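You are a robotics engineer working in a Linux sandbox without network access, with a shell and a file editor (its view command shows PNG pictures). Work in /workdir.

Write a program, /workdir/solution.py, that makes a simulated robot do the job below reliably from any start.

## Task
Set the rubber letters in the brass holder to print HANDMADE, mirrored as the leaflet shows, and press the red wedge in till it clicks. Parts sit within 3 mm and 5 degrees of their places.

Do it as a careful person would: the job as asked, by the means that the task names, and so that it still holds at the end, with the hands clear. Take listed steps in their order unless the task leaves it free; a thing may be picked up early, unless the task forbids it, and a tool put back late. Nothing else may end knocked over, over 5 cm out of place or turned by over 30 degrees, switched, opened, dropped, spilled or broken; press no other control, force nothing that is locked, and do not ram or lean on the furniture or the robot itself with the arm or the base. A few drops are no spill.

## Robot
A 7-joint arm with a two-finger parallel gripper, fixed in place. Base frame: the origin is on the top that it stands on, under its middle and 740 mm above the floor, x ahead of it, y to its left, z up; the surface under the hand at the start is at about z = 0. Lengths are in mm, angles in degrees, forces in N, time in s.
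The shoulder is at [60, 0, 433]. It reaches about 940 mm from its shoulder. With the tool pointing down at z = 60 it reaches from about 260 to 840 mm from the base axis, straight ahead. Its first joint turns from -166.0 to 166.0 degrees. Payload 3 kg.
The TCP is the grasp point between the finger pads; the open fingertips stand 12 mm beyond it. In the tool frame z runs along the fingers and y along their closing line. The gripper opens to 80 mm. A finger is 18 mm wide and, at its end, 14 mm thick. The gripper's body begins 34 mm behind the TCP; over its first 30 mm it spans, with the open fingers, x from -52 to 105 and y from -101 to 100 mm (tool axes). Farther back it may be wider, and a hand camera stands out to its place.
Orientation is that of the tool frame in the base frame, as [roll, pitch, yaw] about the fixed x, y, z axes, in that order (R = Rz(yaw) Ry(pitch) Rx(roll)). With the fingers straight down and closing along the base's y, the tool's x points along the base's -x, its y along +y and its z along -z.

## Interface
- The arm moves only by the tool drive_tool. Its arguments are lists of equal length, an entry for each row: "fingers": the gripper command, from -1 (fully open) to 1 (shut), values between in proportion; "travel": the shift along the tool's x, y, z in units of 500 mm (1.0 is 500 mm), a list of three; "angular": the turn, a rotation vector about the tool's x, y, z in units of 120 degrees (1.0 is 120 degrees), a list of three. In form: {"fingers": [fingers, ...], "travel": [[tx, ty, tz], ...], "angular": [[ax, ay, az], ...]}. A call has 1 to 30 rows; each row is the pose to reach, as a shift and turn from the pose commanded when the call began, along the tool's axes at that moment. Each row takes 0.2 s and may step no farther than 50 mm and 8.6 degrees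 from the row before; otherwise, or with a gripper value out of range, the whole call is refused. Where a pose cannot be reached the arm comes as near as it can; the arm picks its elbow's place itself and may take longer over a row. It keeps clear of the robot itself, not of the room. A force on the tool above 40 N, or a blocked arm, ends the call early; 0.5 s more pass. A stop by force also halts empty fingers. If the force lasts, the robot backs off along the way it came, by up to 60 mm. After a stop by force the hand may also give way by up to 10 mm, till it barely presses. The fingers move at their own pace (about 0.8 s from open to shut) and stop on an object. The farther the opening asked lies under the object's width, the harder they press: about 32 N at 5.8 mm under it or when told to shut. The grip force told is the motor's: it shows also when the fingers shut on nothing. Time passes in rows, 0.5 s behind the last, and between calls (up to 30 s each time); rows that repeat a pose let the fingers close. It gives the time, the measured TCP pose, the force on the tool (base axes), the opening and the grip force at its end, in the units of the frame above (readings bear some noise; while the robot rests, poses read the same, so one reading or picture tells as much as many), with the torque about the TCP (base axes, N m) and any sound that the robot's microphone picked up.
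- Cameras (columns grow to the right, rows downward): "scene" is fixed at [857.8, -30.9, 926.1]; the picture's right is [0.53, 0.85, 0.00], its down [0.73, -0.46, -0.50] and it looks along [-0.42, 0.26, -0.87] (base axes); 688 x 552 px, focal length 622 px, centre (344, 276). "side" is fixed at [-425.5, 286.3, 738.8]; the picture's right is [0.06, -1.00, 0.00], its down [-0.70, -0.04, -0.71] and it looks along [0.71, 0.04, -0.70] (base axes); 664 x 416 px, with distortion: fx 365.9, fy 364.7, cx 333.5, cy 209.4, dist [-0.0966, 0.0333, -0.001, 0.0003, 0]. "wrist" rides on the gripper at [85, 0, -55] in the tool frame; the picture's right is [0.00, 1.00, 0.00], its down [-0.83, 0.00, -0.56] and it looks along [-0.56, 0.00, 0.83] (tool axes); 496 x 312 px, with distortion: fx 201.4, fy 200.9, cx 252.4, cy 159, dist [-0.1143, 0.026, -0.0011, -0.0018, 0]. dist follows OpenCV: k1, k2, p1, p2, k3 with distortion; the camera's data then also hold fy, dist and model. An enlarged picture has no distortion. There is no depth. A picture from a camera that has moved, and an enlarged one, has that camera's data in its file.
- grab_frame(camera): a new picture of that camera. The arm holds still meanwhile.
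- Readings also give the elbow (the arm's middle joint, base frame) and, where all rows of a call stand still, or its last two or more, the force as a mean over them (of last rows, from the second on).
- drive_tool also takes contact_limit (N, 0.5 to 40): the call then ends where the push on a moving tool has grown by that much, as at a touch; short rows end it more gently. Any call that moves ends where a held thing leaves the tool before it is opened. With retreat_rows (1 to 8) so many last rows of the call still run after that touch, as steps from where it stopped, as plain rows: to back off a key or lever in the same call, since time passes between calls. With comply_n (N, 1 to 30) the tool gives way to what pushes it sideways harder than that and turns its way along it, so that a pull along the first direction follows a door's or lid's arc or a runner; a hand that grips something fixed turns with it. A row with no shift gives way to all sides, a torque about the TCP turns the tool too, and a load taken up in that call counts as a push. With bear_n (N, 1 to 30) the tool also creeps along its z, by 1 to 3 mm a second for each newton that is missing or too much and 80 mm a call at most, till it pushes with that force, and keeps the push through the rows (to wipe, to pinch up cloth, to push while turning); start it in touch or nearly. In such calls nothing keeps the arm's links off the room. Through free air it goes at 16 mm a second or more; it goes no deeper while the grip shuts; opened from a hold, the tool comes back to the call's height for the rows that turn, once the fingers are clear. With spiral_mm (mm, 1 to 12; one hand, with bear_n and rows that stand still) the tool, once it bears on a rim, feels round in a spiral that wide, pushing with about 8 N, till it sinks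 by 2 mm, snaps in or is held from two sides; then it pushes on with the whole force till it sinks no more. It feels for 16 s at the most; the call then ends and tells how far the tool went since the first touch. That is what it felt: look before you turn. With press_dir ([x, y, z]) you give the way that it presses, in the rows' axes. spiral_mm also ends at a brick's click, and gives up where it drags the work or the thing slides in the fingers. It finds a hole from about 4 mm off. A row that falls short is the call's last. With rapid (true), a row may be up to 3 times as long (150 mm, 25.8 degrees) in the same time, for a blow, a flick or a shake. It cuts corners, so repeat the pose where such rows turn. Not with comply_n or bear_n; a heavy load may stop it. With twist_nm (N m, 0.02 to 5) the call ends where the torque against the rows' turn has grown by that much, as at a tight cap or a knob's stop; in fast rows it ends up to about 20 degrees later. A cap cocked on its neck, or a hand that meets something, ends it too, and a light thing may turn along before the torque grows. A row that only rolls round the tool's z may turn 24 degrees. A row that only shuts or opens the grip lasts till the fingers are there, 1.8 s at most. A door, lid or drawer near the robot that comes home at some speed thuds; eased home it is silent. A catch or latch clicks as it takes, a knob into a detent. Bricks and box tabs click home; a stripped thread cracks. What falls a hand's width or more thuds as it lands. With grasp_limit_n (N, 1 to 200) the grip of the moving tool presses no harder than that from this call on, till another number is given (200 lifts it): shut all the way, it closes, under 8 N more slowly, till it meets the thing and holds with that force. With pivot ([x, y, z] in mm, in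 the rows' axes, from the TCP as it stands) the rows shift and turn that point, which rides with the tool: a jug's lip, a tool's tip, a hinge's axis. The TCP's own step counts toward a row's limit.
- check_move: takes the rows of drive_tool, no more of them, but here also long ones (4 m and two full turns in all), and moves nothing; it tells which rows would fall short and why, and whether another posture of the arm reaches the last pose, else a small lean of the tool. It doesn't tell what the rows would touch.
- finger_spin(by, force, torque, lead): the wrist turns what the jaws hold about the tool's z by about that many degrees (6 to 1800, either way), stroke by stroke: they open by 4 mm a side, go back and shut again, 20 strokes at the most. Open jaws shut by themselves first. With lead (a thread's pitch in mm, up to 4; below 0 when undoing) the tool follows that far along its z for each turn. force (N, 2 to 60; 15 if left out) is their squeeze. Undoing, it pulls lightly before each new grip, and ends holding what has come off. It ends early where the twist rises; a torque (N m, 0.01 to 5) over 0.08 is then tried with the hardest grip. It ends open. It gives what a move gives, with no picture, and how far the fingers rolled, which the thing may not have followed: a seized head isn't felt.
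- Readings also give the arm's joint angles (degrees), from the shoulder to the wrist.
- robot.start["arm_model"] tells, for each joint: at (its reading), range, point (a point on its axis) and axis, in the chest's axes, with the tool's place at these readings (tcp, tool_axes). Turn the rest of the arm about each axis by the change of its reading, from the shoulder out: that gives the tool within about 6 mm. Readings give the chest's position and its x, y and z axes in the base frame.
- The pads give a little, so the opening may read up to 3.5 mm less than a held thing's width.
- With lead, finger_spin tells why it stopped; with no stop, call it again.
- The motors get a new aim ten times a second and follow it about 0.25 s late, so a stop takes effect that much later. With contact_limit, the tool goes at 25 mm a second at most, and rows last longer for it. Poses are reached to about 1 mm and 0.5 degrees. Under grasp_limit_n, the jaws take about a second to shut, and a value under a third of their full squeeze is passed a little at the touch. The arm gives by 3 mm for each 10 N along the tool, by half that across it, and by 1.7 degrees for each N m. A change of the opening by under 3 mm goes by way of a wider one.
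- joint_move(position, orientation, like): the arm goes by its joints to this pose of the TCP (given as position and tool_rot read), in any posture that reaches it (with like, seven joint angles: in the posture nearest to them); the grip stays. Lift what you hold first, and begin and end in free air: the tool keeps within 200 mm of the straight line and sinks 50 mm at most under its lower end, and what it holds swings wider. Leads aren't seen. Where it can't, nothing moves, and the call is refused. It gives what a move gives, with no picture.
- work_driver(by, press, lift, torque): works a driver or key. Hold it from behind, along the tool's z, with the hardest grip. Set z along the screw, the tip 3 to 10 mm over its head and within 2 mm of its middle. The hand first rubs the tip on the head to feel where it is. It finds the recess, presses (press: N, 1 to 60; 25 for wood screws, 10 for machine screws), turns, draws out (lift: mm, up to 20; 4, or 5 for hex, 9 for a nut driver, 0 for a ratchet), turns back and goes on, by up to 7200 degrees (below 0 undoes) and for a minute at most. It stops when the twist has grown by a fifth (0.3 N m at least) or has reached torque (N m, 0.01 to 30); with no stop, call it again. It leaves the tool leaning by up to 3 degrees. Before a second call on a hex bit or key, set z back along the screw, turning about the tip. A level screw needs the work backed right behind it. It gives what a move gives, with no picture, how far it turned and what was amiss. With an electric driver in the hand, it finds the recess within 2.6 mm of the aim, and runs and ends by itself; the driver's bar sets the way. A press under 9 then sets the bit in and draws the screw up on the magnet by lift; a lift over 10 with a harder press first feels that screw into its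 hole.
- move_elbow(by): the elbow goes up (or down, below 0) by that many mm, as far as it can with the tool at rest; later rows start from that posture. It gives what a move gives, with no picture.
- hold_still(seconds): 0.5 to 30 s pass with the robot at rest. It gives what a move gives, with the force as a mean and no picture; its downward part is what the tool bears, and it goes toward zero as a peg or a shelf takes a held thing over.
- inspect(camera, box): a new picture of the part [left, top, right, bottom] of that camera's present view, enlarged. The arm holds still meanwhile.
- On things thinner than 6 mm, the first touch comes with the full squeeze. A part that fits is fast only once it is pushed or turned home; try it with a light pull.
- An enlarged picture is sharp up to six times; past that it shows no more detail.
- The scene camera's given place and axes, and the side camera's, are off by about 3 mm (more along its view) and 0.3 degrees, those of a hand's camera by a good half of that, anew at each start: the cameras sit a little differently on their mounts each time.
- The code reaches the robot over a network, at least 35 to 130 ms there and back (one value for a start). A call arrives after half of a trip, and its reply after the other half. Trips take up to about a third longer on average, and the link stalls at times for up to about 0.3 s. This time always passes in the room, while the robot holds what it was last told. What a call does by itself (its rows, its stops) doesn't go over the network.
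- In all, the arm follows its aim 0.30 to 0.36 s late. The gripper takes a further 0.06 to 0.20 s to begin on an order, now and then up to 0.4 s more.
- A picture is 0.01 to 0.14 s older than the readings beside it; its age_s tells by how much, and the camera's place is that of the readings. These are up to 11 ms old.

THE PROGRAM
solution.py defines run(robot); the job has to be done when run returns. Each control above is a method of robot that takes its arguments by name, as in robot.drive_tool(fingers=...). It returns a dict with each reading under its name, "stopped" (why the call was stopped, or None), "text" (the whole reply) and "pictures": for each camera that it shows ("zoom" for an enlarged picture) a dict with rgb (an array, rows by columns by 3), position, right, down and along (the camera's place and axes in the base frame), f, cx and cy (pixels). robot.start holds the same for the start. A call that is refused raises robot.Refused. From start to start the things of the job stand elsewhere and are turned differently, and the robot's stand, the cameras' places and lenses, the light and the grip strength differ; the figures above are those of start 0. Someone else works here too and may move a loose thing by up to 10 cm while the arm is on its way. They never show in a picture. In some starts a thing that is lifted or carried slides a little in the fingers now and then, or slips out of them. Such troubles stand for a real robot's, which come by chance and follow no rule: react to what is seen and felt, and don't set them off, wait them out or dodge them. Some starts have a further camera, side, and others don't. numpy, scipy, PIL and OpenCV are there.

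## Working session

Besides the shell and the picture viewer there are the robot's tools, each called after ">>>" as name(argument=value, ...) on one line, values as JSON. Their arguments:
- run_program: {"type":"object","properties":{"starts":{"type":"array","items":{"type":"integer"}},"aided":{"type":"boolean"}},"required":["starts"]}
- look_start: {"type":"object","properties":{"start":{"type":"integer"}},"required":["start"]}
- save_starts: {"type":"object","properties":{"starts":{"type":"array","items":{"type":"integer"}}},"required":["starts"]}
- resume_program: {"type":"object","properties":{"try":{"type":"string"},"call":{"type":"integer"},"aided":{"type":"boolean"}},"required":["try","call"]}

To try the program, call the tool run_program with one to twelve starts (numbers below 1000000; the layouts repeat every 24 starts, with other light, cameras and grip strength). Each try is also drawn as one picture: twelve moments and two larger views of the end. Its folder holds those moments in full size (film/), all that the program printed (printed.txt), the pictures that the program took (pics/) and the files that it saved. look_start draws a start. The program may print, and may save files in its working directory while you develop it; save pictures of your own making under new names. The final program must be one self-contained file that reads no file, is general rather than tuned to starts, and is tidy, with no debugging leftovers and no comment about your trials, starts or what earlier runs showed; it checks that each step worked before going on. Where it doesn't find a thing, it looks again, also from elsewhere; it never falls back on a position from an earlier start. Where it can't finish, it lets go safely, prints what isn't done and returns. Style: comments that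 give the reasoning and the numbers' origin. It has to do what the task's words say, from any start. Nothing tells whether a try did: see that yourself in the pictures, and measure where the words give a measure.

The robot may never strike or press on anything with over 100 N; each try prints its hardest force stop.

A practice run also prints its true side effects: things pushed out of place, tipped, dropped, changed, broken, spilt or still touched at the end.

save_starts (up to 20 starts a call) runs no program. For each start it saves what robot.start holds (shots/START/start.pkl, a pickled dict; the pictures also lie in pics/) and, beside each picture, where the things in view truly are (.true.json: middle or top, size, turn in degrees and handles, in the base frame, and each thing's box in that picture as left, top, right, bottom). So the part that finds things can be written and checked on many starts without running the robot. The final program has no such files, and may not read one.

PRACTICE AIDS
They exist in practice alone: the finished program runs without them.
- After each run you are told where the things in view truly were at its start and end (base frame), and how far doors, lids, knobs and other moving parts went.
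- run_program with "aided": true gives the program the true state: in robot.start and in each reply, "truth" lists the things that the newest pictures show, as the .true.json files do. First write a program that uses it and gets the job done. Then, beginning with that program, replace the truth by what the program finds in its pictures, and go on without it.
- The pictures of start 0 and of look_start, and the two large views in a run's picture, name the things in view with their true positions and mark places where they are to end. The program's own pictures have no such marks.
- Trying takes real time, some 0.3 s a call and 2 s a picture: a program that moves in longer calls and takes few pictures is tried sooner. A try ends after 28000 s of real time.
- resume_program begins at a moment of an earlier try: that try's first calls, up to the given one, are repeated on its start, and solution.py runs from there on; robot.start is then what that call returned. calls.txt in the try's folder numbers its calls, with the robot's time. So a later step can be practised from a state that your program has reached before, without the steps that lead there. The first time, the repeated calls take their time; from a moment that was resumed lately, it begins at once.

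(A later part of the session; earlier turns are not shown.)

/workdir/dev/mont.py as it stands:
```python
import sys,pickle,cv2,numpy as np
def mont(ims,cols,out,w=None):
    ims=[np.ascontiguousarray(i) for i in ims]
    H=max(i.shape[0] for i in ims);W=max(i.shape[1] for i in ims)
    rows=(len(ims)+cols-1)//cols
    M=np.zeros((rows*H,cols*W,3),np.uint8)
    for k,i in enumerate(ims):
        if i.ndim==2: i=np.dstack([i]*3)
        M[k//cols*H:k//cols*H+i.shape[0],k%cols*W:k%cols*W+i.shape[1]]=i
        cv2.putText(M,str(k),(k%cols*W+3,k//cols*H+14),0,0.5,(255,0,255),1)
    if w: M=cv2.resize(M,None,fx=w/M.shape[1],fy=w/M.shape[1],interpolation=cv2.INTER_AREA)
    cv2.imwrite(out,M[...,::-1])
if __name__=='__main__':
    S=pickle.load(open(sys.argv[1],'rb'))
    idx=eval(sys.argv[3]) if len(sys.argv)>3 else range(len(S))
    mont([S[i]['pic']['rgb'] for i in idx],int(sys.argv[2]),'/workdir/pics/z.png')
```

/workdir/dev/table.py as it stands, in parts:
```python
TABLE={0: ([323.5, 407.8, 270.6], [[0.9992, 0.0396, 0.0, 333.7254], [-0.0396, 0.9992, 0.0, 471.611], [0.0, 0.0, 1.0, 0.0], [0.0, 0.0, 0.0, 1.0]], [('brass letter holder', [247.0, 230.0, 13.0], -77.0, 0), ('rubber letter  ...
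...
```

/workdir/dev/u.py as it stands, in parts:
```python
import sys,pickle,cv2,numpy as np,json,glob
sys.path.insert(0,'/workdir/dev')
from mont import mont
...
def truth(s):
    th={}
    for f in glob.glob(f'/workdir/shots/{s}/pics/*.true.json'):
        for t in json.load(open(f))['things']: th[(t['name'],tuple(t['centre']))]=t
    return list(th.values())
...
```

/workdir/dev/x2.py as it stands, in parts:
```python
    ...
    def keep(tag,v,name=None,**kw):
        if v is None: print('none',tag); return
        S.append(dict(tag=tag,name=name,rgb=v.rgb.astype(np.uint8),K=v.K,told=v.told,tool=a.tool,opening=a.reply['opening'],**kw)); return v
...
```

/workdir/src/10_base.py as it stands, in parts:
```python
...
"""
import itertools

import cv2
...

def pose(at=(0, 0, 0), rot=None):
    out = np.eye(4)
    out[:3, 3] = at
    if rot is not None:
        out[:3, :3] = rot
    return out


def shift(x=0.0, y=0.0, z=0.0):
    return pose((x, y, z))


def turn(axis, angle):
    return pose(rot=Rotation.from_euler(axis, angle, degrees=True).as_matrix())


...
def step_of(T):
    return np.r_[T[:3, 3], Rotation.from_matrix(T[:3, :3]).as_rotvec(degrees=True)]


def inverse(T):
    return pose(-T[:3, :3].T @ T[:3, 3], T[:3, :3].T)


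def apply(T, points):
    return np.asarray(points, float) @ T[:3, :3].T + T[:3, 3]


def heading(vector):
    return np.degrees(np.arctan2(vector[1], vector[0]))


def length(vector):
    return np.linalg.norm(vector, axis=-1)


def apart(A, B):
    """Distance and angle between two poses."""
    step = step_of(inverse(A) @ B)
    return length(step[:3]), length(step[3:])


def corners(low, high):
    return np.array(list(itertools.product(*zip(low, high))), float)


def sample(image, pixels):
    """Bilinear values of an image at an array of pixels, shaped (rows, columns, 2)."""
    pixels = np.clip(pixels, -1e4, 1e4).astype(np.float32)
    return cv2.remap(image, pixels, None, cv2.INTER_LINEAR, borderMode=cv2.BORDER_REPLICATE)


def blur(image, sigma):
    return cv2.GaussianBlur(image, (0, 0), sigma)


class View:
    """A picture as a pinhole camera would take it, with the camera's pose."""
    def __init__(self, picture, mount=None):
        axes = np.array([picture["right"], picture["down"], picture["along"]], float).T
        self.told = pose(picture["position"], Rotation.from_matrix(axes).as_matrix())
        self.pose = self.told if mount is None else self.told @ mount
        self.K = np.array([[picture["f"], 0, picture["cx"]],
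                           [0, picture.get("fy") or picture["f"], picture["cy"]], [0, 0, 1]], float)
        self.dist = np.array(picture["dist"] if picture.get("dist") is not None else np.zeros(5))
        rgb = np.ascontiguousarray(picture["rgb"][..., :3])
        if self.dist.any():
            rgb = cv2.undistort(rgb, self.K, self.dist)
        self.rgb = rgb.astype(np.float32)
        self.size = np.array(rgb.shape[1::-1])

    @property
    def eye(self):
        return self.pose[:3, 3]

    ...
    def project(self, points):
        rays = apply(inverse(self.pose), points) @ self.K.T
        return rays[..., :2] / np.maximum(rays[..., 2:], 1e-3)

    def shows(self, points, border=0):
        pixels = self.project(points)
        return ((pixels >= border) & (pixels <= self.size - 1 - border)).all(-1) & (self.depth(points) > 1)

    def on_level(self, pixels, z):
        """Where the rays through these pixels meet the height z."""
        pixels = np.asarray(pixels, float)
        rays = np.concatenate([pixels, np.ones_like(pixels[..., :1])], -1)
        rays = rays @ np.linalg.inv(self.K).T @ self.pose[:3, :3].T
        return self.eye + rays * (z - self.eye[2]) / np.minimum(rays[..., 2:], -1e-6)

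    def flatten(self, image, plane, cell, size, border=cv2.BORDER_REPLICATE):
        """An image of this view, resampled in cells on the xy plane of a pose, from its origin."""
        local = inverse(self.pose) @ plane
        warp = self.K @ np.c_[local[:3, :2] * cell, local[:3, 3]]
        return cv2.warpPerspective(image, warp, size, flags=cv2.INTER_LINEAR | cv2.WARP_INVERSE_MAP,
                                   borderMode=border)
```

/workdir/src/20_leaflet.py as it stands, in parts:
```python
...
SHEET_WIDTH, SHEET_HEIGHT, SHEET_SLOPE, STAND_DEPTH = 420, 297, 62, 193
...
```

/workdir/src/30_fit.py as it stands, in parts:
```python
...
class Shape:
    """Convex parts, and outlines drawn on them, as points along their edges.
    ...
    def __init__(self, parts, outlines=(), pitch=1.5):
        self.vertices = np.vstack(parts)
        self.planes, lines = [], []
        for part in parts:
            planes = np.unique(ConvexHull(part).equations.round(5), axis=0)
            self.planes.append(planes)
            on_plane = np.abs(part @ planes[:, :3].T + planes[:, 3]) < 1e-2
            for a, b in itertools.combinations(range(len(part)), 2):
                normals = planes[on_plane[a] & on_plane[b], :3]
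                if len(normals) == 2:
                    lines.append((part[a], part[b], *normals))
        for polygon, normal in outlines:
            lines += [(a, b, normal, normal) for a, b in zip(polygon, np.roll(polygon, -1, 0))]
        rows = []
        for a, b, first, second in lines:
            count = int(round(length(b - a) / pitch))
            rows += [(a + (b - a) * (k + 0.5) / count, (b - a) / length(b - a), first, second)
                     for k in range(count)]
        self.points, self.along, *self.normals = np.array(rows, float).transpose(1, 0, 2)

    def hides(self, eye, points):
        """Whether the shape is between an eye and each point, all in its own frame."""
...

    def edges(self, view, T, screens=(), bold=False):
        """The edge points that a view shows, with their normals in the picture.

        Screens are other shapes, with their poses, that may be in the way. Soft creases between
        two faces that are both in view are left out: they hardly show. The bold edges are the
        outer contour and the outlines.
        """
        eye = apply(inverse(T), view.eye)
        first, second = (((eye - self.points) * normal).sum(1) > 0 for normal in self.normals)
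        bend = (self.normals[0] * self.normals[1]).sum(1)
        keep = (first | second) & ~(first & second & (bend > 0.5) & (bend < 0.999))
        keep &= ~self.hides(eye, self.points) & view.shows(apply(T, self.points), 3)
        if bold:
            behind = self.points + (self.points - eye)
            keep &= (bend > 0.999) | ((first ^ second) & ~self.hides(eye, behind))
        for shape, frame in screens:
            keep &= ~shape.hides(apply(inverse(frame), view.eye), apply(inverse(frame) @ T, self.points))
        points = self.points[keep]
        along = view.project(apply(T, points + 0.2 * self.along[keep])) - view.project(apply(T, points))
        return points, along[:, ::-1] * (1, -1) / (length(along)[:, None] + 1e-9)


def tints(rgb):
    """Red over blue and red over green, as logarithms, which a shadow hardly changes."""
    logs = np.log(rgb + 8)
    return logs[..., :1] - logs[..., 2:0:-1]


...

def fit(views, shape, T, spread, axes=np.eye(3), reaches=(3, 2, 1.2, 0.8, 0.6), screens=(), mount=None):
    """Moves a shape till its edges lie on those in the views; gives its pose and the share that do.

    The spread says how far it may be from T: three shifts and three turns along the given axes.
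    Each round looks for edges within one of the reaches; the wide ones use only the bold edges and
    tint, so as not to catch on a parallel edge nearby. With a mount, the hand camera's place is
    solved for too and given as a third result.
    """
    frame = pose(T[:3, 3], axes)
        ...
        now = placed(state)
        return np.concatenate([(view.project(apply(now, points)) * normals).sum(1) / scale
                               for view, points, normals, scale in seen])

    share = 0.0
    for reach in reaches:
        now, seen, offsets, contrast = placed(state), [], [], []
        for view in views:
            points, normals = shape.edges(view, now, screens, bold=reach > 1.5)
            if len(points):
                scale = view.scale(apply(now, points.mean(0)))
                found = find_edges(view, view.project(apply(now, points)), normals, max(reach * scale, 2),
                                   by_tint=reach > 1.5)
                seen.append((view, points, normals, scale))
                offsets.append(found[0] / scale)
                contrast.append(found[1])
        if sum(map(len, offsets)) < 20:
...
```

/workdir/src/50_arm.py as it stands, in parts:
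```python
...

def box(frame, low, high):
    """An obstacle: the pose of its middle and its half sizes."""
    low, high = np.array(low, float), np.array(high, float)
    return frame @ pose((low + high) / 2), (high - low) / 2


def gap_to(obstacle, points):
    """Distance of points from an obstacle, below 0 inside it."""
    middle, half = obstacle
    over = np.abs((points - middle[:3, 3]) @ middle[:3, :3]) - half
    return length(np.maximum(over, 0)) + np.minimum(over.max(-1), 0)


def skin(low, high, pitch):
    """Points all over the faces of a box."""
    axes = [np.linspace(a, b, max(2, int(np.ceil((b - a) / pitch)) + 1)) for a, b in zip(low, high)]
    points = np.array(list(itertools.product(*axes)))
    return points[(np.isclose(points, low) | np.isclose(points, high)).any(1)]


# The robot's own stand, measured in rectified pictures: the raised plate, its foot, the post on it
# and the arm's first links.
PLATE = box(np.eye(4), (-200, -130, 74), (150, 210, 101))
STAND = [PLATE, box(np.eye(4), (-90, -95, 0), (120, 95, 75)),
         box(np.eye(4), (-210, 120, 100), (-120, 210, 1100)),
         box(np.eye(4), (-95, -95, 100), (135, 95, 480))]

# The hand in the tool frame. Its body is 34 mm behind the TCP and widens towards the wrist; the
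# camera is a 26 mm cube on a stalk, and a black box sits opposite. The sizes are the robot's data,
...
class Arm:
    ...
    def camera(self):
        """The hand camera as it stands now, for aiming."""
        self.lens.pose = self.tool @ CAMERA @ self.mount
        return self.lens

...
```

View /workdir/pics/z.png

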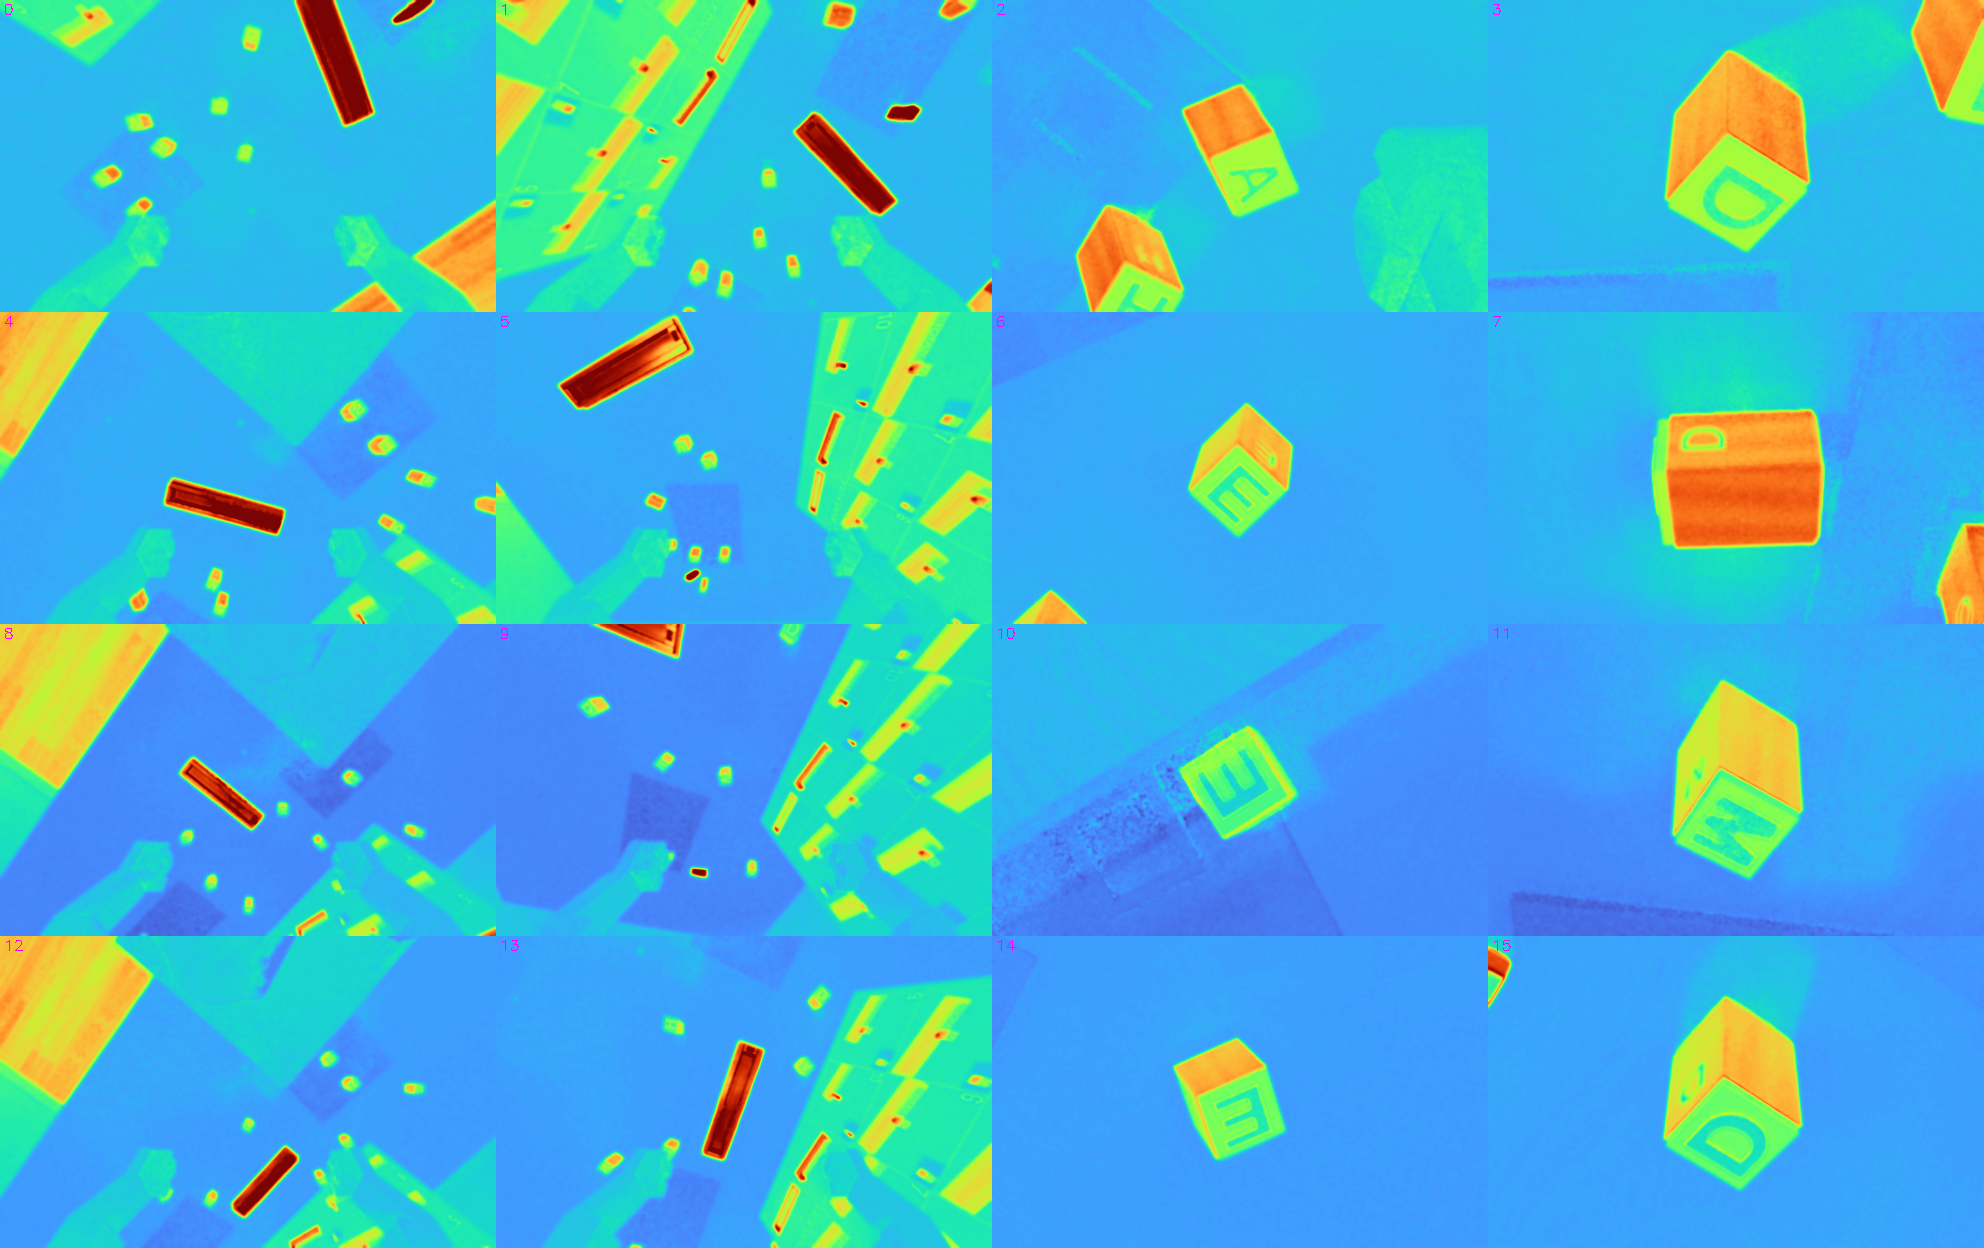

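```bash
cd /workdir; python3 - <<'E'
p='src/10_base.py'; t=open(p).read()
t=t.replace('''def sample(image, pixels):''','''def box(frame, low, high):
    """A box: the pose of its middle and its half sizes."""
    low, high = np.array(low, float), np.array(high, float)
    return frame @ pose((low + high) / 2), (high - low) / 2


def moved(T, boxes):
    return [(T @ middle, half) for middle, half in boxes]


def gap_to(obstacle, points):
    """Distance of points from a box, below 0 inside it."""
    middle, half = obstacle
    over = np.abs((points - middle[:3, 3]) @ middle[:3, :3]) - half
    return length(np.maximum(over, 0)) + np.minimum(over.max(-1), 0)


def hidden(boxes, eye, points, grow=-0.4):
    """Whether a box, grown by that much, is between an eye and each point."""
    blocked = np.zeros(np.broadcast(eye, points).shape[:-1], bool)
    for middle, half in boxes:
        begin, end = apply(inverse(middle), eye), apply(inverse(middle), points)
        cuts = [(side * (half + grow) - begin) / (end - begin + 1e-9) for side in (-1, 1)]
        blocked |= np.minimum(*cuts).max(-1).clip(0) < np.maximum(*cuts).min(-1).clip(None, 1)
    return blocked


def sample(image, pixels):''')
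t=t.replace('''    def on_level(self, pixels, z):
        """Where the rays through these pixels meet the height z."""
        pixels = np.asarray(pixels, float)
        rays = np.concatenate([pixels, np.ones_like(pixels[..., :1])], -1)
        rays = rays @ np.linalg.inv(self.K).T @ self.pose[:3, :3].T
        return self.eye + rays * (z - self.eye[2]) / np.minimum(rays[..., 2:], -1e-6)
''','''    def on_plane(self, pixels, point, normal=UP):
        """Where the rays through these pixels meet a plane that faces the camera."""
        pixels = np.asarray(pixels, float)
        rays = np.concatenate([pixels, np.ones_like(pixels[..., :1])], -1)
        rays = rays @ np.linalg.inv(self.K).T @ self.pose[:3, :3].T
        return self.eye + rays * ((point - self.eye) @ normal) / np.minimum(rays @ normal, -1e-6)[..., None]

    def around(self, point, scale, half):
        """The square of the view round a point, at that many pixels for each mm; black beyond its edges."""
        zoom = scale / self.scale(point)
        warp = np.c_[np.eye(2) * zoom, half - zoom * self.project(point)]
        part = copy.copy(self)
        part.K, part.size = np.vstack([warp, (0, 0, 1)]) @ self.K, np.full(2, 2 * half + 1)
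        part.rgb = cv2.warpAffine(blur(self.rgb, 0.4 / zoom), warp, (2 * half + 1,) * 2)
        return part
''')
t=t.replace("import itertools\n","import copy\nimport itertools\n")
t=t.replace('''def pose(at''','''UP = np.array([0.0, 0.0, 1.0])


def pose(at''',1)
t=t.replace('''        self.size = np.array(rgb.shape[1::-1])
''','''        self.size = np.array(rgb.shape[1::-1])
        self.screens = []  # boxes that were in the way when it was taken
''')
open(p,'w').write(t)

p='src/30_fit.py'; t=open(p).read()
t=t.replace('''        self.vertices = np.vstack(parts)
''','''        self.vertices = np.vstack(parts)
        self.half = np.abs(self.vertices).max(0)
''')
t=t.replace('''    def edges(self, view, T, screens=(), bold=False):''','''    def edges(self, view, T, bold=False):''')
t=t.replace('''        Screens are other shapes, with their poses, that may be in the way. Soft creases between
        two faces that are both in view are left out: they hardly show. The bold edges are the
        outer contour and the outlines.''','''        Soft creases between two faces that are both in view are left out: they hardly show.
        The bold edges are the outer contour and the outlines.''')
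t=t.replace('''        for shape, frame in screens:
            keep &= ~shape.hides(apply(inverse(frame), view.eye), apply(inverse(frame) @ T, self.points))
        points = self.points[keep]''','''        keep[keep] = ~hidden(view.screens, view.eye, apply(T, self.points[keep]))
        points = self.points[keep]''')
t=t.replace("reaches=(3, 2, 1.2, 0.8, 0.6), screens=(), mount=None)","reaches=(3, 2, 1.2, 0.8, 0.6), mount=None)")
t=t.replace("shape.edges(view, now, screens, bold=reach > 1.5)","shape.edges(view, now, bold=reach > 1.5)")
t+='''

def warmth(view):
    """How much warmer than the bench each pixel is: the fingers 0.15, rubber 0.3, wood 0.5, brass 0.9.

    The grey bench is the coldest thing that fills much of a picture, so it gives the camera's cast.
    """
    tint = tints(blur(view.rgb, 0.8))[..., 0]
    return tint - np.percentile(tint[view.rgb.any(-1)], 20)


def match(view, shape, poses, radius, normal=UP):
    """Slides a shape's picture over a view, for poses about one point, in a plane through each.

    Gives scores (up to 1) and poses, the best first. Half of a score is for edges that run as the
    shape's do, half for a warm inside with a cold rim.
    """
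    centre, size = poses[0][:3, 3], length(shape.half)
    scale = 6.4 / np.sqrt(size)  # coarse enough that an edge 5 degrees askew still counts
    half, slide = int(1.25 * size * scale) + 5, int(radius * scale)
    part = view.around(centre, scale, half + slide)
    seen = cv2.erode(part.rgb.any(-1).astype(np.uint8), np.ones((5, 5), np.uint8)) > 0
    if not seen.any():
        return []
    pixels = np.dstack(np.meshgrid(*map(np.arange, part.size)))
    known = hidden(view.screens, part.eye, part.on_plane(pixels, np.zeros(3)), 0.5)
    colours = blur(np.dstack([0.4 * np.log(part.rgb.mean(-1) + 12), tints(part.rgb)]), 0.9)
    down, right = np.gradient(colours, axis=(0, 1))
    # Doubled angles make the two signs of a slope alike. Slopes of 0.03 a pixel are clear edges.
    runs = np.dstack([(right ** 2 - down ** 2).sum(-1), 2 * (right * down).sum(-1)])
    runs /= length(runs)[..., None] + 0.03 ** 2
    field = np.dstack([runs * seen[..., None], np.clip((warmth(part) - 0.18) / 0.08, -1, 1) * seen * ~known])
    far = np.hypot(*np.ogrid[-slide:slide + 1, -slide:slide + 1]) > slide
    bare, found = copy.copy(part), []
    bare.screens = []
    for T in poses:
        points, normals = shape.edges(bare, T)
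        column, row = (bare.project(apply(T, points)) - slide).round().astype(int).clip(0, 2 * half).T
        template = np.zeros((2 * half + 1, 2 * half + 1, 3), np.float32)
        template[row, column, :2] = np.c_[normals[:, 0] ** 2 - normals[:, 1] ** 2, 2 * normals.prod(1)]
        template /= 2 * max(len(set(zip(row, column))), 1)
        inside = np.zeros(template.shape[:2], np.uint8)
        hull = cv2.convexHull((bare.project(apply(T, shape.vertices)) - slide).round().astype(np.int32))
        cv2.fillConvexPoly(inside, hull, 1)
        rim = cv2.dilate(inside, np.ones((9, 9), np.uint8)) - inside
        template[..., 2] = inside / (4.0 * inside.sum() + 1) - rim / (4.0 * rim.sum() + 1)
        scores = cv2.matchTemplate(field.astype(np.float32), template, cv2.TM_CCORR) - far
        _, score, _, offset = cv2.minMaxLoc(scores)
        at = part.on_plane(part.project(T[:3, 3]) + offset - slide, T[:3, 3], normal)
        found.append((score, pose(at, T[:3, :3])))
    return sorted(found, key=lambda entry: -entry[0])
'''
open(p,'w').write(t)

p='src/50_arm.py'; t=open(p).read()
a=t.index("def box(frame"); b=t.index("def skin(")
t=t[:a]+t[b:]
open(p,'w').write(t)
E
cat > src/40_parts.py <<'E'

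# ---------------------------------------------------------------------------------------------
# The parts, as measured in enlarged pictures, and how they are found and read
# ---------------------------------------------------------------------------------------------

def rectangle(half_x, half_y, z):
    return np.array([(-half_x, -half_y, z), (half_x, -half_y, z), (half_x, half_y, z), (-half_x, half_y, z)])


def seam(half_x, half_y, z):
    """A line round a block, as an outline on each of its sides."""
    ring = rectangle(half_x, half_y, z)
    return [(ring[[k, (k + 1) % 4]], normal)
            for k, normal in enumerate([(0, -1, 0), (1, 0, 0), (0, 1, 0), (-1, 0, 0)])]


# The holder's origin is under its middle and its x points to the red mark. A piece's origin is its
# middle, and in its place its axes are the holder's: a letter has its rubber at +z and its label
# at -y, the wedge has its tip at -z and its slope at +x.
MARK = rectangle(4, 6, 25.1) + (91.7, 0, 0)
HOLDER = Shape([corners((-100.3, -22, 1), (100.3, 22, 8)), corners((-97, -18.9, 8), (97, 18.9, 25))],
               [(MARK, UP)], pitch=3)
HOLDER_BOXES = [box(np.eye(4), low, high) for low, high in [
    ((-100, -22, 0), (100, 22, 8.5)), ((-97, -19, 8), (97, -10.4, 25)), ((-97, 10.4, 8), (97, 19, 25)),
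    ((-97, -19, 8), (-88.5, 19, 25)), ((88, -19, 8), (97, 19, 25))]]
LETTER = Shape([np.vstack([corners((-10, -10, -17), (10, 10, 14)), rectangle(9, 9, -18)]),
                corners((-9.6, -9.6, 14), (9.6, 9.6, 16.5))], seam(10, 10, 14))
WEDGE = Shape([np.vstack([corners((-7.5, -9.9, 3), (7.5, 9.9, 22)), rectangle(4.15, 9.9, -22) - (3.35, 0, 0)])],
              seam(7.5, 9.9, 3))

# The leaflet's steps, from the holder's plain end: HANDMADE reads mirrored from above. The channel's
# floor is 9 mm up, it begins 88.5 mm from the middle, and the letters are 20 mm wide.
STEPS = [(name, shift(-78.5 + 20 * k, 0, 27)) for k, name in enumerate("EDAMDNAH")]
STEPS.append(("wedge", shift(79.5, 0, 31)))

# The faces that a piece can rest on, each with the turn after which it looks the same.
RESTS = {LETTER: [(np.eye(4), 90), (turn("y", 90), 360), (turn("y", 180), 90)],
         WEDGE: [(turn(axis, angle), 360) for axis, angle in
                 [("y", 0), ("y", -90), ("y", 105), ("y", 180), ("x", 90), ("x", -90)]]}

# The middle lines of the letters' strokes as they show on the rubber, mirrored. O, R, S and T are
# the spare letters in the boards.
GLYPHS = {
    "A": [[(-5, -7.5), (0, 7.5), (5, -7.5)], [(-3, -2.4), (3, -2.4)]],
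    "D": [[(4.6, 5.7), (0, 5.7), (-3, 4.5), (-4.9, 1.5), (-4.9, -1.5), (-3, -4.6), (0, -5.8), (4.6, -5.8),
           (4.6, 5.7)]],
    "E": [[(-7, 5.7), (4.3, 5.7), (4.3, -5.7), (-7, -5.7)], [(-4.6, 0), (4.3, 0)]],
    "H": [[(-4.7, -8), (-4.7, 8)], [(4.7, -8), (4.7, 8)], [(-4.7, 0), (4.7, 0)]],
    "M": [[(-5.1, -8), (-5.1, 7), (-3.8, 7), (0, -7), (3.8, 7), (5.1, 7), (5.1, -8)]],
    "N": [[(-4.8, 8), (-4.8, -7), (-4, -7), (4, 7), (4.8, 7), (4.8, -8)]],
    "O": [[(4.9 * np.cos(a), 5.9 * np.sin(a)) for a in np.linspace(0, 2 * np.pi, 17)]],
    "R": [[(4.3, -8), (4.3, 5.6), (-2.5, 5.6), (-4.6, 3.5), (-4.6, 1.3), (-2.5, -0.7), (4.3, -0.7)],
          [(-1.5, -1), (-5.5, -7.5)]],
    "S": [[(-4.2, 3.3), (-2.8, 5.2), (0, 5.8), (3, 5.2), (4.2, 3), (2.8, 1), (-2.8, -1), (-4.6, -3.3),
           (-3, -5.5), (0, -5.9), (3, -5.4), (4.8, -3)]],
    "T": [[(-7, 5.7), (7, 5.7)], [(0, 5.7), (0, -8)]]}
# The rubber's face, and the label, which is 0.62 times as large and not mirrored.
TYPE_FACE = shift(z=17.2)
LABEL_FACE = shift(0, -10, 6.5) @ turn("x", 90) @ np.diag([-0.62, 0.62, 1, 1])
# The turns that leave a letter's block looking the same: the last four swap head and foot.
BLOCK_TURNS = [turn("x", flip) @ turn("z", roll) for flip in (0, 180) for roll in range(0, 360, 90)]


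def ink_of(brightness):
    """Strokes, on cells of 0.5 mm, freed of the shading."""
    return blur(brightness, 7) - blur(brightness, 1)


def glyph_ink(strokes):
    """A glyph on 37 x 37 cells. It is 13.2 x 14.4 mm, with strokes 3.2 mm wide."""
    paper = np.ones((185, 185), np.float32)
    cv2.polylines(paper, [(np.array(line) * 10 + 92).round().astype(np.int32) for line in strokes], False, 0, 32)
    paper = np.pad(paper[20:165, 26:159], ((20, 20), (26, 26)), constant_values=1)
    return ink_of(cv2.resize(paper, (37, 37), interpolation=cv2.INTER_AREA))[2:-2, 2:-2]


GLYPH_INKS = [glyph_ink(strokes) for strokes in GLYPHS.values()]


def face_votes(views, face):
    """How much a face speaks for each glyph: from -0.4 if it is bare to 0.6, and 0 if it is unseen."""
    votes, weights = np.zeros(len(GLYPHS)), 0.0
    for view in views:
        sight = view.eye - face[:3, 3]
        slant, spots = sight @ face[:3, 2] / length(sight), apply(face, rectangle(7, 7, 0.5))
        if slant > 0.3 and view.shows(spots).all() and not hidden(view.screens, view.eye, spots).any():
            sharp = blur(np.log(view.rgb[..., 0] + 12), 0.15 * view.scale(face[:3, 3]))
            ink = ink_of(view.flatten(sharp, face @ shift(-9, -9), 0.5, (37, 37)))
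            # Wood grain and noise are far fainter than print, and must not count as much.
            clear = np.clip(ink[4:-4, 4:-4].std() / 0.06, 0, 1)
            scores = [cv2.matchTemplate(ink, glyph, cv2.TM_CCOEFF_NORMED).max() for glyph in GLYPH_INKS]
            votes += slant ** 2 * (clear * np.array(scores) - 0.4)
            weights += slant ** 2
    return votes / max(weights, 0.2)


class Piece:
    """A letter or the wedge, with the pictures taken of it where it is now."""

    def __init__(self, shape, T, views=()):
        self.shape, self.pose, self.views = shape, T, list(views)
        self.name = "wedge" if shape is WEDGE else None
        self.oriented = shape is WEDGE
        self.read()

    @property
    def centre(self):
        return self.pose[:3, 3]

    @property
    def box(self):
        return self.pose, self.shape.half

    def read(self):
        """Tells the letter and turns its pose to suit. Only the label tells which way up H and N are."""
        if self.shape is WEDGE or not self.views:
            return
        votes = np.array([face_votes(self.views, self.pose @ block @ TYPE_FACE)
                          + 0.5 * face_votes(self.views, self.pose @ block @ LABEL_FACE) for block in BLOCK_TURNS])
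        block, glyph = np.unravel_index(votes.argmax(), votes.shape)
        best = votes[block, glyph]
        self.pose = self.pose @ BLOCK_TURNS[block]
        named = best > 0.2 and best - np.delete(votes, glyph, 1).max() > 0.06
        self.name = list(GLYPHS)[glyph] if named else None
        self.oriented = named and best - np.delete(votes[:, glyph], block).max() > 0.06


def redness(view, points):
    """Red over green at these points: 0.25 on wood and brass, 0.6 and more on red."""
    return tints(sample(blur(view.rgb, 1), view.project(points)[None]))[0, :, 1]


def locate_piece(view, near, radius, levels=(3,)):
    """The likeliest piece that rests near a point, on one of these levels, or None."""
    grid = np.mgrid[-radius:radius:2.0, -radius:radius:2.0, 0:1].reshape(3, -1).T + near
    grid = grid[~hidden(view.screens, view.eye, grid * (1, 1, 0), 1)]
    red = (redness(view, grid) > 0.48).sum() > 30 if len(grid) else False  # 120 mm2: most of the wedge's end
    found = []
    for shape, level in itertools.product([LETTER, WEDGE] if red else [LETTER], levels):
        poses = []
        for rest, period in RESTS[shape]:
            at = view.on_plane(view.project(near), UP * (level - apply(rest, shape.vertices)[:, 2].min()))
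            poses += [pose(at) @ turn("z", yaw) @ rest for yaw in range(0, period, 10)]
        tried = []
        for _, T in match(view, shape, poses, radius):
            if len(tried) < 5 and all(apart(T, other)[0] > 5 or apart(T, other)[1] > 15 for other in tried):
                tried.append(T)
                T, share = fit([view], shape, T, (4, 4, 3, 1, 1, 8), reaches=(2.5, 1.6, 1, 0.7, 0.5))
                if (np.median(redness(view, apply(T, shape.vertices * 0.5))) > 0.45) == (shape is WEDGE):
                    found.append((share, shape, T))
    return sorted(found,key=lambda e:-e[0])
E
cat > dev/lib.py <<'E'
import glob,sys,time
sys.path.insert(0,'/workdir/dev')
from u import *
for _f in sorted(glob.glob('/workdir/src/*.py')): exec(compile(open(_f).read(),_f,'exec'))
np.set_printoptions(precision=2,suppress=True,linewidth=200)
def mkview(x,mount=None):
    v=View.__new__(View); v.told=x['told']; v.pose=x['told'] if mount is None else x['told']@mount
    v.K=x['K']; v.dist=np.zeros(5); v.rgb=x['rgb'].astype(np.float32); v.size=np.array(x['rgb'].shape[1::-1]); v.screens=list(x.get('screens',[])); return v
def data(s): return pickle.load(open(f'/workdir/data/d{s}.pkl','rb'))
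def tpose(th): return pose(th[1])@turn('z',th[2])
def overlay(v,shape,T,k=2,crop=None):
    im=cv2.resize(np.clip(v.rgb*1.2,0,255).astype(np.uint8),None,fx=k,fy=k,interpolation=cv2.INTER_CUBIC)
    p,n=shape.edges(v,T); px=(v.project(apply(T,p))+0.5)*k-0.5
    for q in px: cv2.circle(im,(int(round(q[0])),int(round(q[1]))),1,(0,255,0),-1)
    if crop:
        c=px.mean(0).astype(int) if len(px) else np.array([200,200]); im=np.pad(im,((crop,crop),(crop,crop),(0,0)))[c[1]:c[1]+2*crop,c[0]:c[0]+2*crop]
    return im
E
cat > dev/t_find.py <<'E'
from lib import *
M=pickle.load(open('mounts.pkl','rb')); rng=np.random.default_rng(0)
for s in eval(sys.argv[1]):
    D=data(s)
    for x in D['shots']:
        if x['tag'] not in('far','near'): continue
        th=D['things'][x['name']]; v=mkview(x,M[s]); t=time.time()
        near=v.on_plane(v.project(np.array(th[1])),UP*15)+np.r_[rng.uniform(-7,7,2),0]
        F=locate_piece(v,near,16)
        if not F: print(s,x['tag'],th,'NONE'); continue
        q,sh,T=F[0]; p=Piece(sh,T,[v])
        other=[f[0] for f in F if abs(abs(f[2][:3,2]@T[:3,2])-1)>.03 or f[1] is not sh]
        print(s,x['tag'],th[0][-5:],th[2:],'| q %.2f next %.2f'%(q,max(other+[0])),p.name,p.oriented,(p.centre-th[1]).round(1),'yaw %.0f tilt %.0f'%((heading(p.pose[:3,0])-th[2]+180)%360-180,np.degrees(np.arccos(p.pose[2,2]))),'%.1fs'%(time.time()-t))
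E
cd dev; python3 t_find.py "(18,11)"
```

```text
18 far ter a (-115.0, 0) | q 0.84 next 0.63 A True [-0.3  0.3 -0.7] yaw 1 tilt 1 0.6s
18 far ter h (102.0, 0) | q 0.84 next 0.00 H True [-0.8 -0.9 -2.8] yaw 0 tilt 1 0.5s
18 far ter s (-90.0, 0) | q 0.88 next 0.57 S True [-1.5 -0.4 -3. ] yaw -1 tilt 1 0.5s
18 far ter t (-90.0, 0) | q 0.95 next 0.00 T True [-0.4 -0.2 -2. ] yaw -0 tilt 1 0.5s
18 far ter e (-55.0, 0) | q 0.98 next 0.72 E True [-0.6 -0.3 -1.8] yaw -1 tilt 0 0.6s
18 far ter d (-58.0, 0) | q 0.95 next 0.66 D True [-0.6 -0.5 -0.8] yaw 1 tilt 0 0.6s
18 far ter n (-47.0, 0) | q 0.94 next 0.68 N False [-0.1 -0.3 -0.8] yaw -1 tilt 1 0.6s
18 far ter a (-71.0, 90) | q 0.96 next 0.65 A True [ 0.4 -1.1  0.3] yaw -0 tilt 90 0.6s
18 far wedge (-180.0, 0) | q 0.95 next 0.00 wedge True [ 0.7 -0.6 -3.1] yaw 1 tilt 1 2.0s
18 far ter d (-37.0, 0) | q 0.95 next 0.52 D True [-0.8 -0.8 -1.6] yaw 0 tilt 0 0.5s
18 far ter m (77.0, 0) | q 0.94 next 0.60 M True [-1.5 -0.8  0.5] yaw -0 tilt 0 0.5s
18 near ter e (-55.0, 0) | q 0.86 next 0.00 E True [-0.6  1.1 -1.6] yaw -1 tilt 1 0.5s
18 near ter d (-37.0, 0) | q 0.88 next 0.00 D True [ 0.1 -1.  -0.4] yaw 1 tilt 1 0.5s
18 near ter a (-71.0, 90) | q 0.92 next 0.68 A True [ 0.1 -0.7  0.5] yaw -0 tilt 91 0.5s
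18 near ter a (-71.0, 90) | q 0.97 next 0.39 A True [ 0.1 -0.6  0.1] yaw -1 tilt 90 0.5s
18 near ter a (-71.0, 90) | q 0.98 next 0.78 A True [-0.2  0.1  0.3] yaw -0 tilt 90 0.6s
18 near ter h (102.0, 0) | q 0.89 next 0.00 H True [-0.6 -0.1 -0.9] yaw 0 tilt 1 0.7s
18 near wedge (-180.0, 0) | q 0.96 next 0.48 wedge True [ 0.6  1.2 -3.8] yaw -0 tilt 1 2.0s
18 near wedge (-180.0, 0) | q 0.95 next 0.59 wedge True [-1.2 -0.4 -0.9] yaw -0 tilt 0 2.1s
18 near wedge (-180.0, 0) | q 0.91 next 0.00 wedge True [ 1.6 -1.3 -2.3] yaw 1 tilt 1 2.1s
11 far ter e (-75.0, 0) | q 0.93 next 0.47 E True [ 0.4  0.5 -1. ] yaw 0 tilt 0 0.6s
11 far ter d (13.0, 0) | q 0.87 next 0.62 D True [-1.1 -0.4  1.3] yaw 1 tilt 1 0.6s
11 far ter h (53.0, 0) | q 0.87 next 0.59 H False [-0.1 -1.2  1.2] yaw -179 tilt 1 0.5s
11 far ter m (-77.0, 0) | q 0.86 next 0.70 M True [-1.5 -0.5  0.9] yaw 1 tilt 1 0.6s
11 far ter a (-71.0, 0) | q 0.90 next 0.00 A True [ 0.1  0.5 -1. ] yaw -0 tilt 0 0.6s
11 far ter d (99.0, 90) | q 0.95 next 0.00 D True [ 1.1  1.3 -0.4] yaw -106 tilt 90 0.6s
11 far ter a (55.0, 90) | q 0.90 next 0.61 None False [-0.4  1.   0.9] yaw -32 tilt 91 0.5s
11 far ter n (76.0, 0) | q 0.91 next 0.00 N True [ 0.8  1.7 -1.1] yaw -0 tilt 0 0.6s
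11 far wedge (102.0, 90) | q 0.77 next 0.76 wedge True [-0.1  4.1  4.1] yaw 30 tilt 105 2.2s
11 near ter e (-75.0, 0) | q 0.88 next 0.66 E True [ 0.   0.1 -1.3] yaw 0 tilt 0 0.7s
11 near ter d (99.0, 90) | q 0.93 next 0.45 D True [0.1 0.5 0.6] yaw -71 tilt 90 0.6s
11 near ter d (99.0, 90) | q 0.84 next 0.64 None False [0.7 3.2 0.5] yaw -145 tilt 90 0.5s
11 near ter d (99.0, 90) | q 0.94 next 0.66 None False [ 0.8  0.8 -0.2] yaw -23 tilt 90 0.6s
11 near ter a (55.0, 90) | q 0.95 next 0.51 None False [0.6 0.3 0.2] yaw 72 tilt 90 0.5s
11 near ter a (55.0, 90) | q 0.90 next 0.00 A True [-0.1  0.8  0.6] yaw -25 tilt 91 0.5s
11 near ter a (55.0, 90) | q 0.92 next 0.73 A True [ 0.5  0.7 -0.1] yaw -10 tilt 91 0.6s
11 near ter m (-77.0, 0) | q 0.89 next 0.61 M True [ 0.8 -0.7 -1.7] yaw 0 tilt 1 0.6s
11 near ter d (13.0, 0) | q 0.89 next 0.00 D True [-0.  -0.3 -1.2] yaw 1 tilt 1 0.5s
11 near ter h (53.0, 0) | q 0.89 next 0.63 H False [ 0.2  0.1 -1.6] yaw 180 tilt 0 0.5s
11 near wedge (102.0, 90) | q 0.94 next 0.58 wedge True [ 1.3  0.4 -0.6] yaw 116 tilt 90 1.8s
11 near wedge (102.0, 90) | q 0.92 next 0.64 wedge True [ 0.8  0.3 -0.2] yaw -129 tilt 90 1.9s
11 near wedge (102.0, 90) | q 0.91 next 0.76 wedge True [0.9 0.6 0.1] yaw 168 tilt 91 1.9s
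```

```bash
cd /workdir; sed -i 's/("y", 105)/("y", 75)/' src/40_parts.py; cd dev; python3 t_find.py "(3,12)" & 
cd /workdir/dev; cat > t_sheet.py <<'E'
from lib import *
from table import TABLE
M=pickle.load(open('mounts.pkl','rb'))
SHEET=Shape([apply(turn('x',SHEET_SLOPE),corners((-210,0,-3),(210,297,0)))],pitch=6)
ims=[]
for s in (18,11,3,12):
    D=data(s); L=D['L']; th=[t for t in truth(s) if 'leaflet' in t['name']][0]
    Lt=pose(np.array(th['centre'])*(1,1,0))@turn('z',th['yaw'])@shift(y=-96.5)
    V=[mkview(x,M[s]) for x in D['shots'] if x['tag']=='survey']
    T,q=fit(V,SHEET,L,(15,15,3,.01,.01,3),reaches=(25,15,8,5,3,2))
    print(s,step_of(inverse(Lt)@L),step_of(inverse(Lt)@T),q)
    ims+=[overlay(v,SHEET,T,1) for v in V[1:5]]
mont(ims,4,'../pics/z.png')
E
python3 t_sheet.py; wait
```

```text
18 [10.62 19.53  0.    0.    0.    0.89] [ 5.44 23.63 11.95  0.    0.    1.19] 0.06084996283338555
3 far ter e (92.0, 0) | q 0.94 next 0.58 E True [-0.  -0.5 -4.3] yaw -1 tilt 1 0.7s
3 far ter h (-150.0, 0) | q 0.84 next 0.00 H True [-1.8 -3.7  1.6] yaw 1 tilt 1 0.7s
3 far ter s (-3.0, 0) | q 0.88 next 0.75 S False [ 0.2  0.1 -2.2] yaw 0 tilt 0 0.7s
3 far ter d (-132.0, 0) | q 0.79 next 0.00 D True [-2.1 -0.  -1.2] yaw -0 tilt 0 0.7s
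3 far ter d (-100.0, 0) | q 0.88 next 0.69 D True [-1.4 -2.8  1.8] yaw -1 tilt 1 0.5s
3 far ter n (36.0, 0) | q 0.90 next 0.57 N False [-1.3 -0.8 -1.4] yaw -180 tilt 0 0.5s
3 far ter m (-26.0, 0) | q 0.93 next 0.74 M True [-2.1  0.5  0.9] yaw -0 tilt 1 0.5s
3 far ter a (-152.0, 0) | q 0.89 next 0.53 A True [-0.6 -0.5 -1. ] yaw 0 tilt 0 0.6s
3 far ter a (-90.0, 0) | q 0.94 next 0.00 A True [-0.8  0.4 -2.1] yaw 0 tilt 0 0.5s
3 far wedge (-168.0, 90) | q 0.89 next 0.85 wedge True [-0.1  0.3  0.9] yaw 20 tilt 89 2.2s
3 far ter o (-3.0, 0) | q 0.92 next 0.76 O True [ 0.4 -0.1 -2.5] yaw 0 tilt 1 0.6s
3 far ter r (-3.0, 0) | q 0.95 next 0.74 R True [ 0.1  0.5 -2.2] yaw 0 tilt 1 0.6s
3 near ter e (92.0, 0) | q 0.85 next 0.72 E True [-0.4 -0.9 -1.1] yaw 0 tilt 1 0.6s
3 near ter m (-26.0, 0) | q 0.87 next 0.61 M True [-1.6 -1.1  0.4] yaw 0 tilt 1 0.5s
3 near ter n (36.0, 0) | q 0.95 next 0.59 N False [ 0.5 -0.1 -2. ] yaw 0 tilt 1 0.6s
3 near ter a (-152.0, 0) | q 0.86 next 0.00 A True [ 1.7 -1.  -1. ] yaw 0 tilt 1 0.7s
3 near wedge (-168.0, 90) | q 0.86 next 0.58 wedge True [ 0.5 -1.  -0.6] yaw -52 tilt 91 2.2s
3 near wedge (-168.0, 90) | q 0.90 next 0.67 wedge True [ 0.5  0.2 -0.7] yaw -5 tilt 90 2.0s
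3 near wedge (-168.0, 90) | q 0.94 next 0.62 wedge True [-1.4 -0.  -0.1] yaw -171 tilt 90 2.2s
12 far ter e (135.0, 0) | q 0.94 next 0.65 E True [-1.  -0.  -1.3] yaw 0 tilt 0 0.6s
12 far ter d (-114.0, 0) | q 0.80 next 0.00 D True [-2.3 -0.5  1. ] yaw 0 tilt 0 0.6s
12 far ter t (-6.0, 0) | q 0.92 next 0.77 T True [ 0.1  0.7 -2.1] yaw 0 tilt 0 0.6s
12 far ter s (-6.0, 0) | q 0.93 next 0.48 S False [-0.2 -0.4 -3.9] yaw 1 tilt 1 0.5s
12 far ter h (-171.0, 0) | q 0.94 next 0.57 H False [-1.3  0.5 -0.9] yaw -180 tilt 0 0.5s
12 far ter d (176.0, 0) | q 0.81 next 0.47 None False [-0.3  0.9 -1.7] yaw 0 tilt 0 0.6s
12 far ter a (-115.0, 0) | q 0.96 next 0.43 A True [-0.3  1.1 -2.5] yaw -0 tilt 0 0.6s
12 far ter n (157.0, 0) | q 0.93 next 0.65 N False [-0.4  0.6 -0.9] yaw -180 tilt 0 0.6s
12 far ter m (-159.0, 0) | q 0.94 next 0.50 M True [-0.8  0.7 -1.4] yaw 0 tilt 0 0.6s
12 far wedge (108.0, 76) | q 0.94 next 0.88 wedge True [-0.5  0.3  1.8] yaw -1 tilt 75 2.1s
12 near ter e (135.0, 0) | q 0.81 next 0.53 E True [-2.2 -0.6 -1.4] yaw -0 tilt 1 0.5s
12 near ter d (176.0, 0) | q 0.84 next 0.00 D True [-1.1 -0.6 -1.2] yaw 1 tilt 1 0.6s
12 near ter d (-114.0, 0) | q 0.88 next 0.66 D True [-1.3  0.1 -0.8] yaw 0 tilt 1 0.7s
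12 near ter a (-115.0, 0) | q 0.89 next 0.68 A True [-0.8 -0.2  0.1] yaw -0 tilt 1 0.7s
12 near ter h (-171.0, 0) | q 0.84 next 0.00 H True [-0.8 -0.6 -1.3] yaw -0 tilt 1 0.7s
12 near wedge (108.0, 76) | q 0.93 next 0.61 wedge True [ 1.   0.3 -1.7] yaw -5 tilt 77 2.0s
12 near wedge (108.0, 76) | q 0.95 next 0.65 wedge True [ 0.2  1.  -0.4] yaw -5 tilt 75 1.9s
12 near wedge (108.0, 76) | q 0.94 next 0.56 wedge True [-1.2 -0.3 -0.2] yaw 4 tilt 75 1.9sTraceback (most recent call last):
  File "/workdir/dev/t_sheet.py", line 7, in <module>
    D=data(s); L=D['L']; th=[t for t in truth(s) if 'leaflet' in t['name']][0]
                            ~~~~~~~~~~~~~~~~~~~~~~~~~~~~~~~~~~~~~~~~~~~~~~~^^^
IndexError: list index out of range
```

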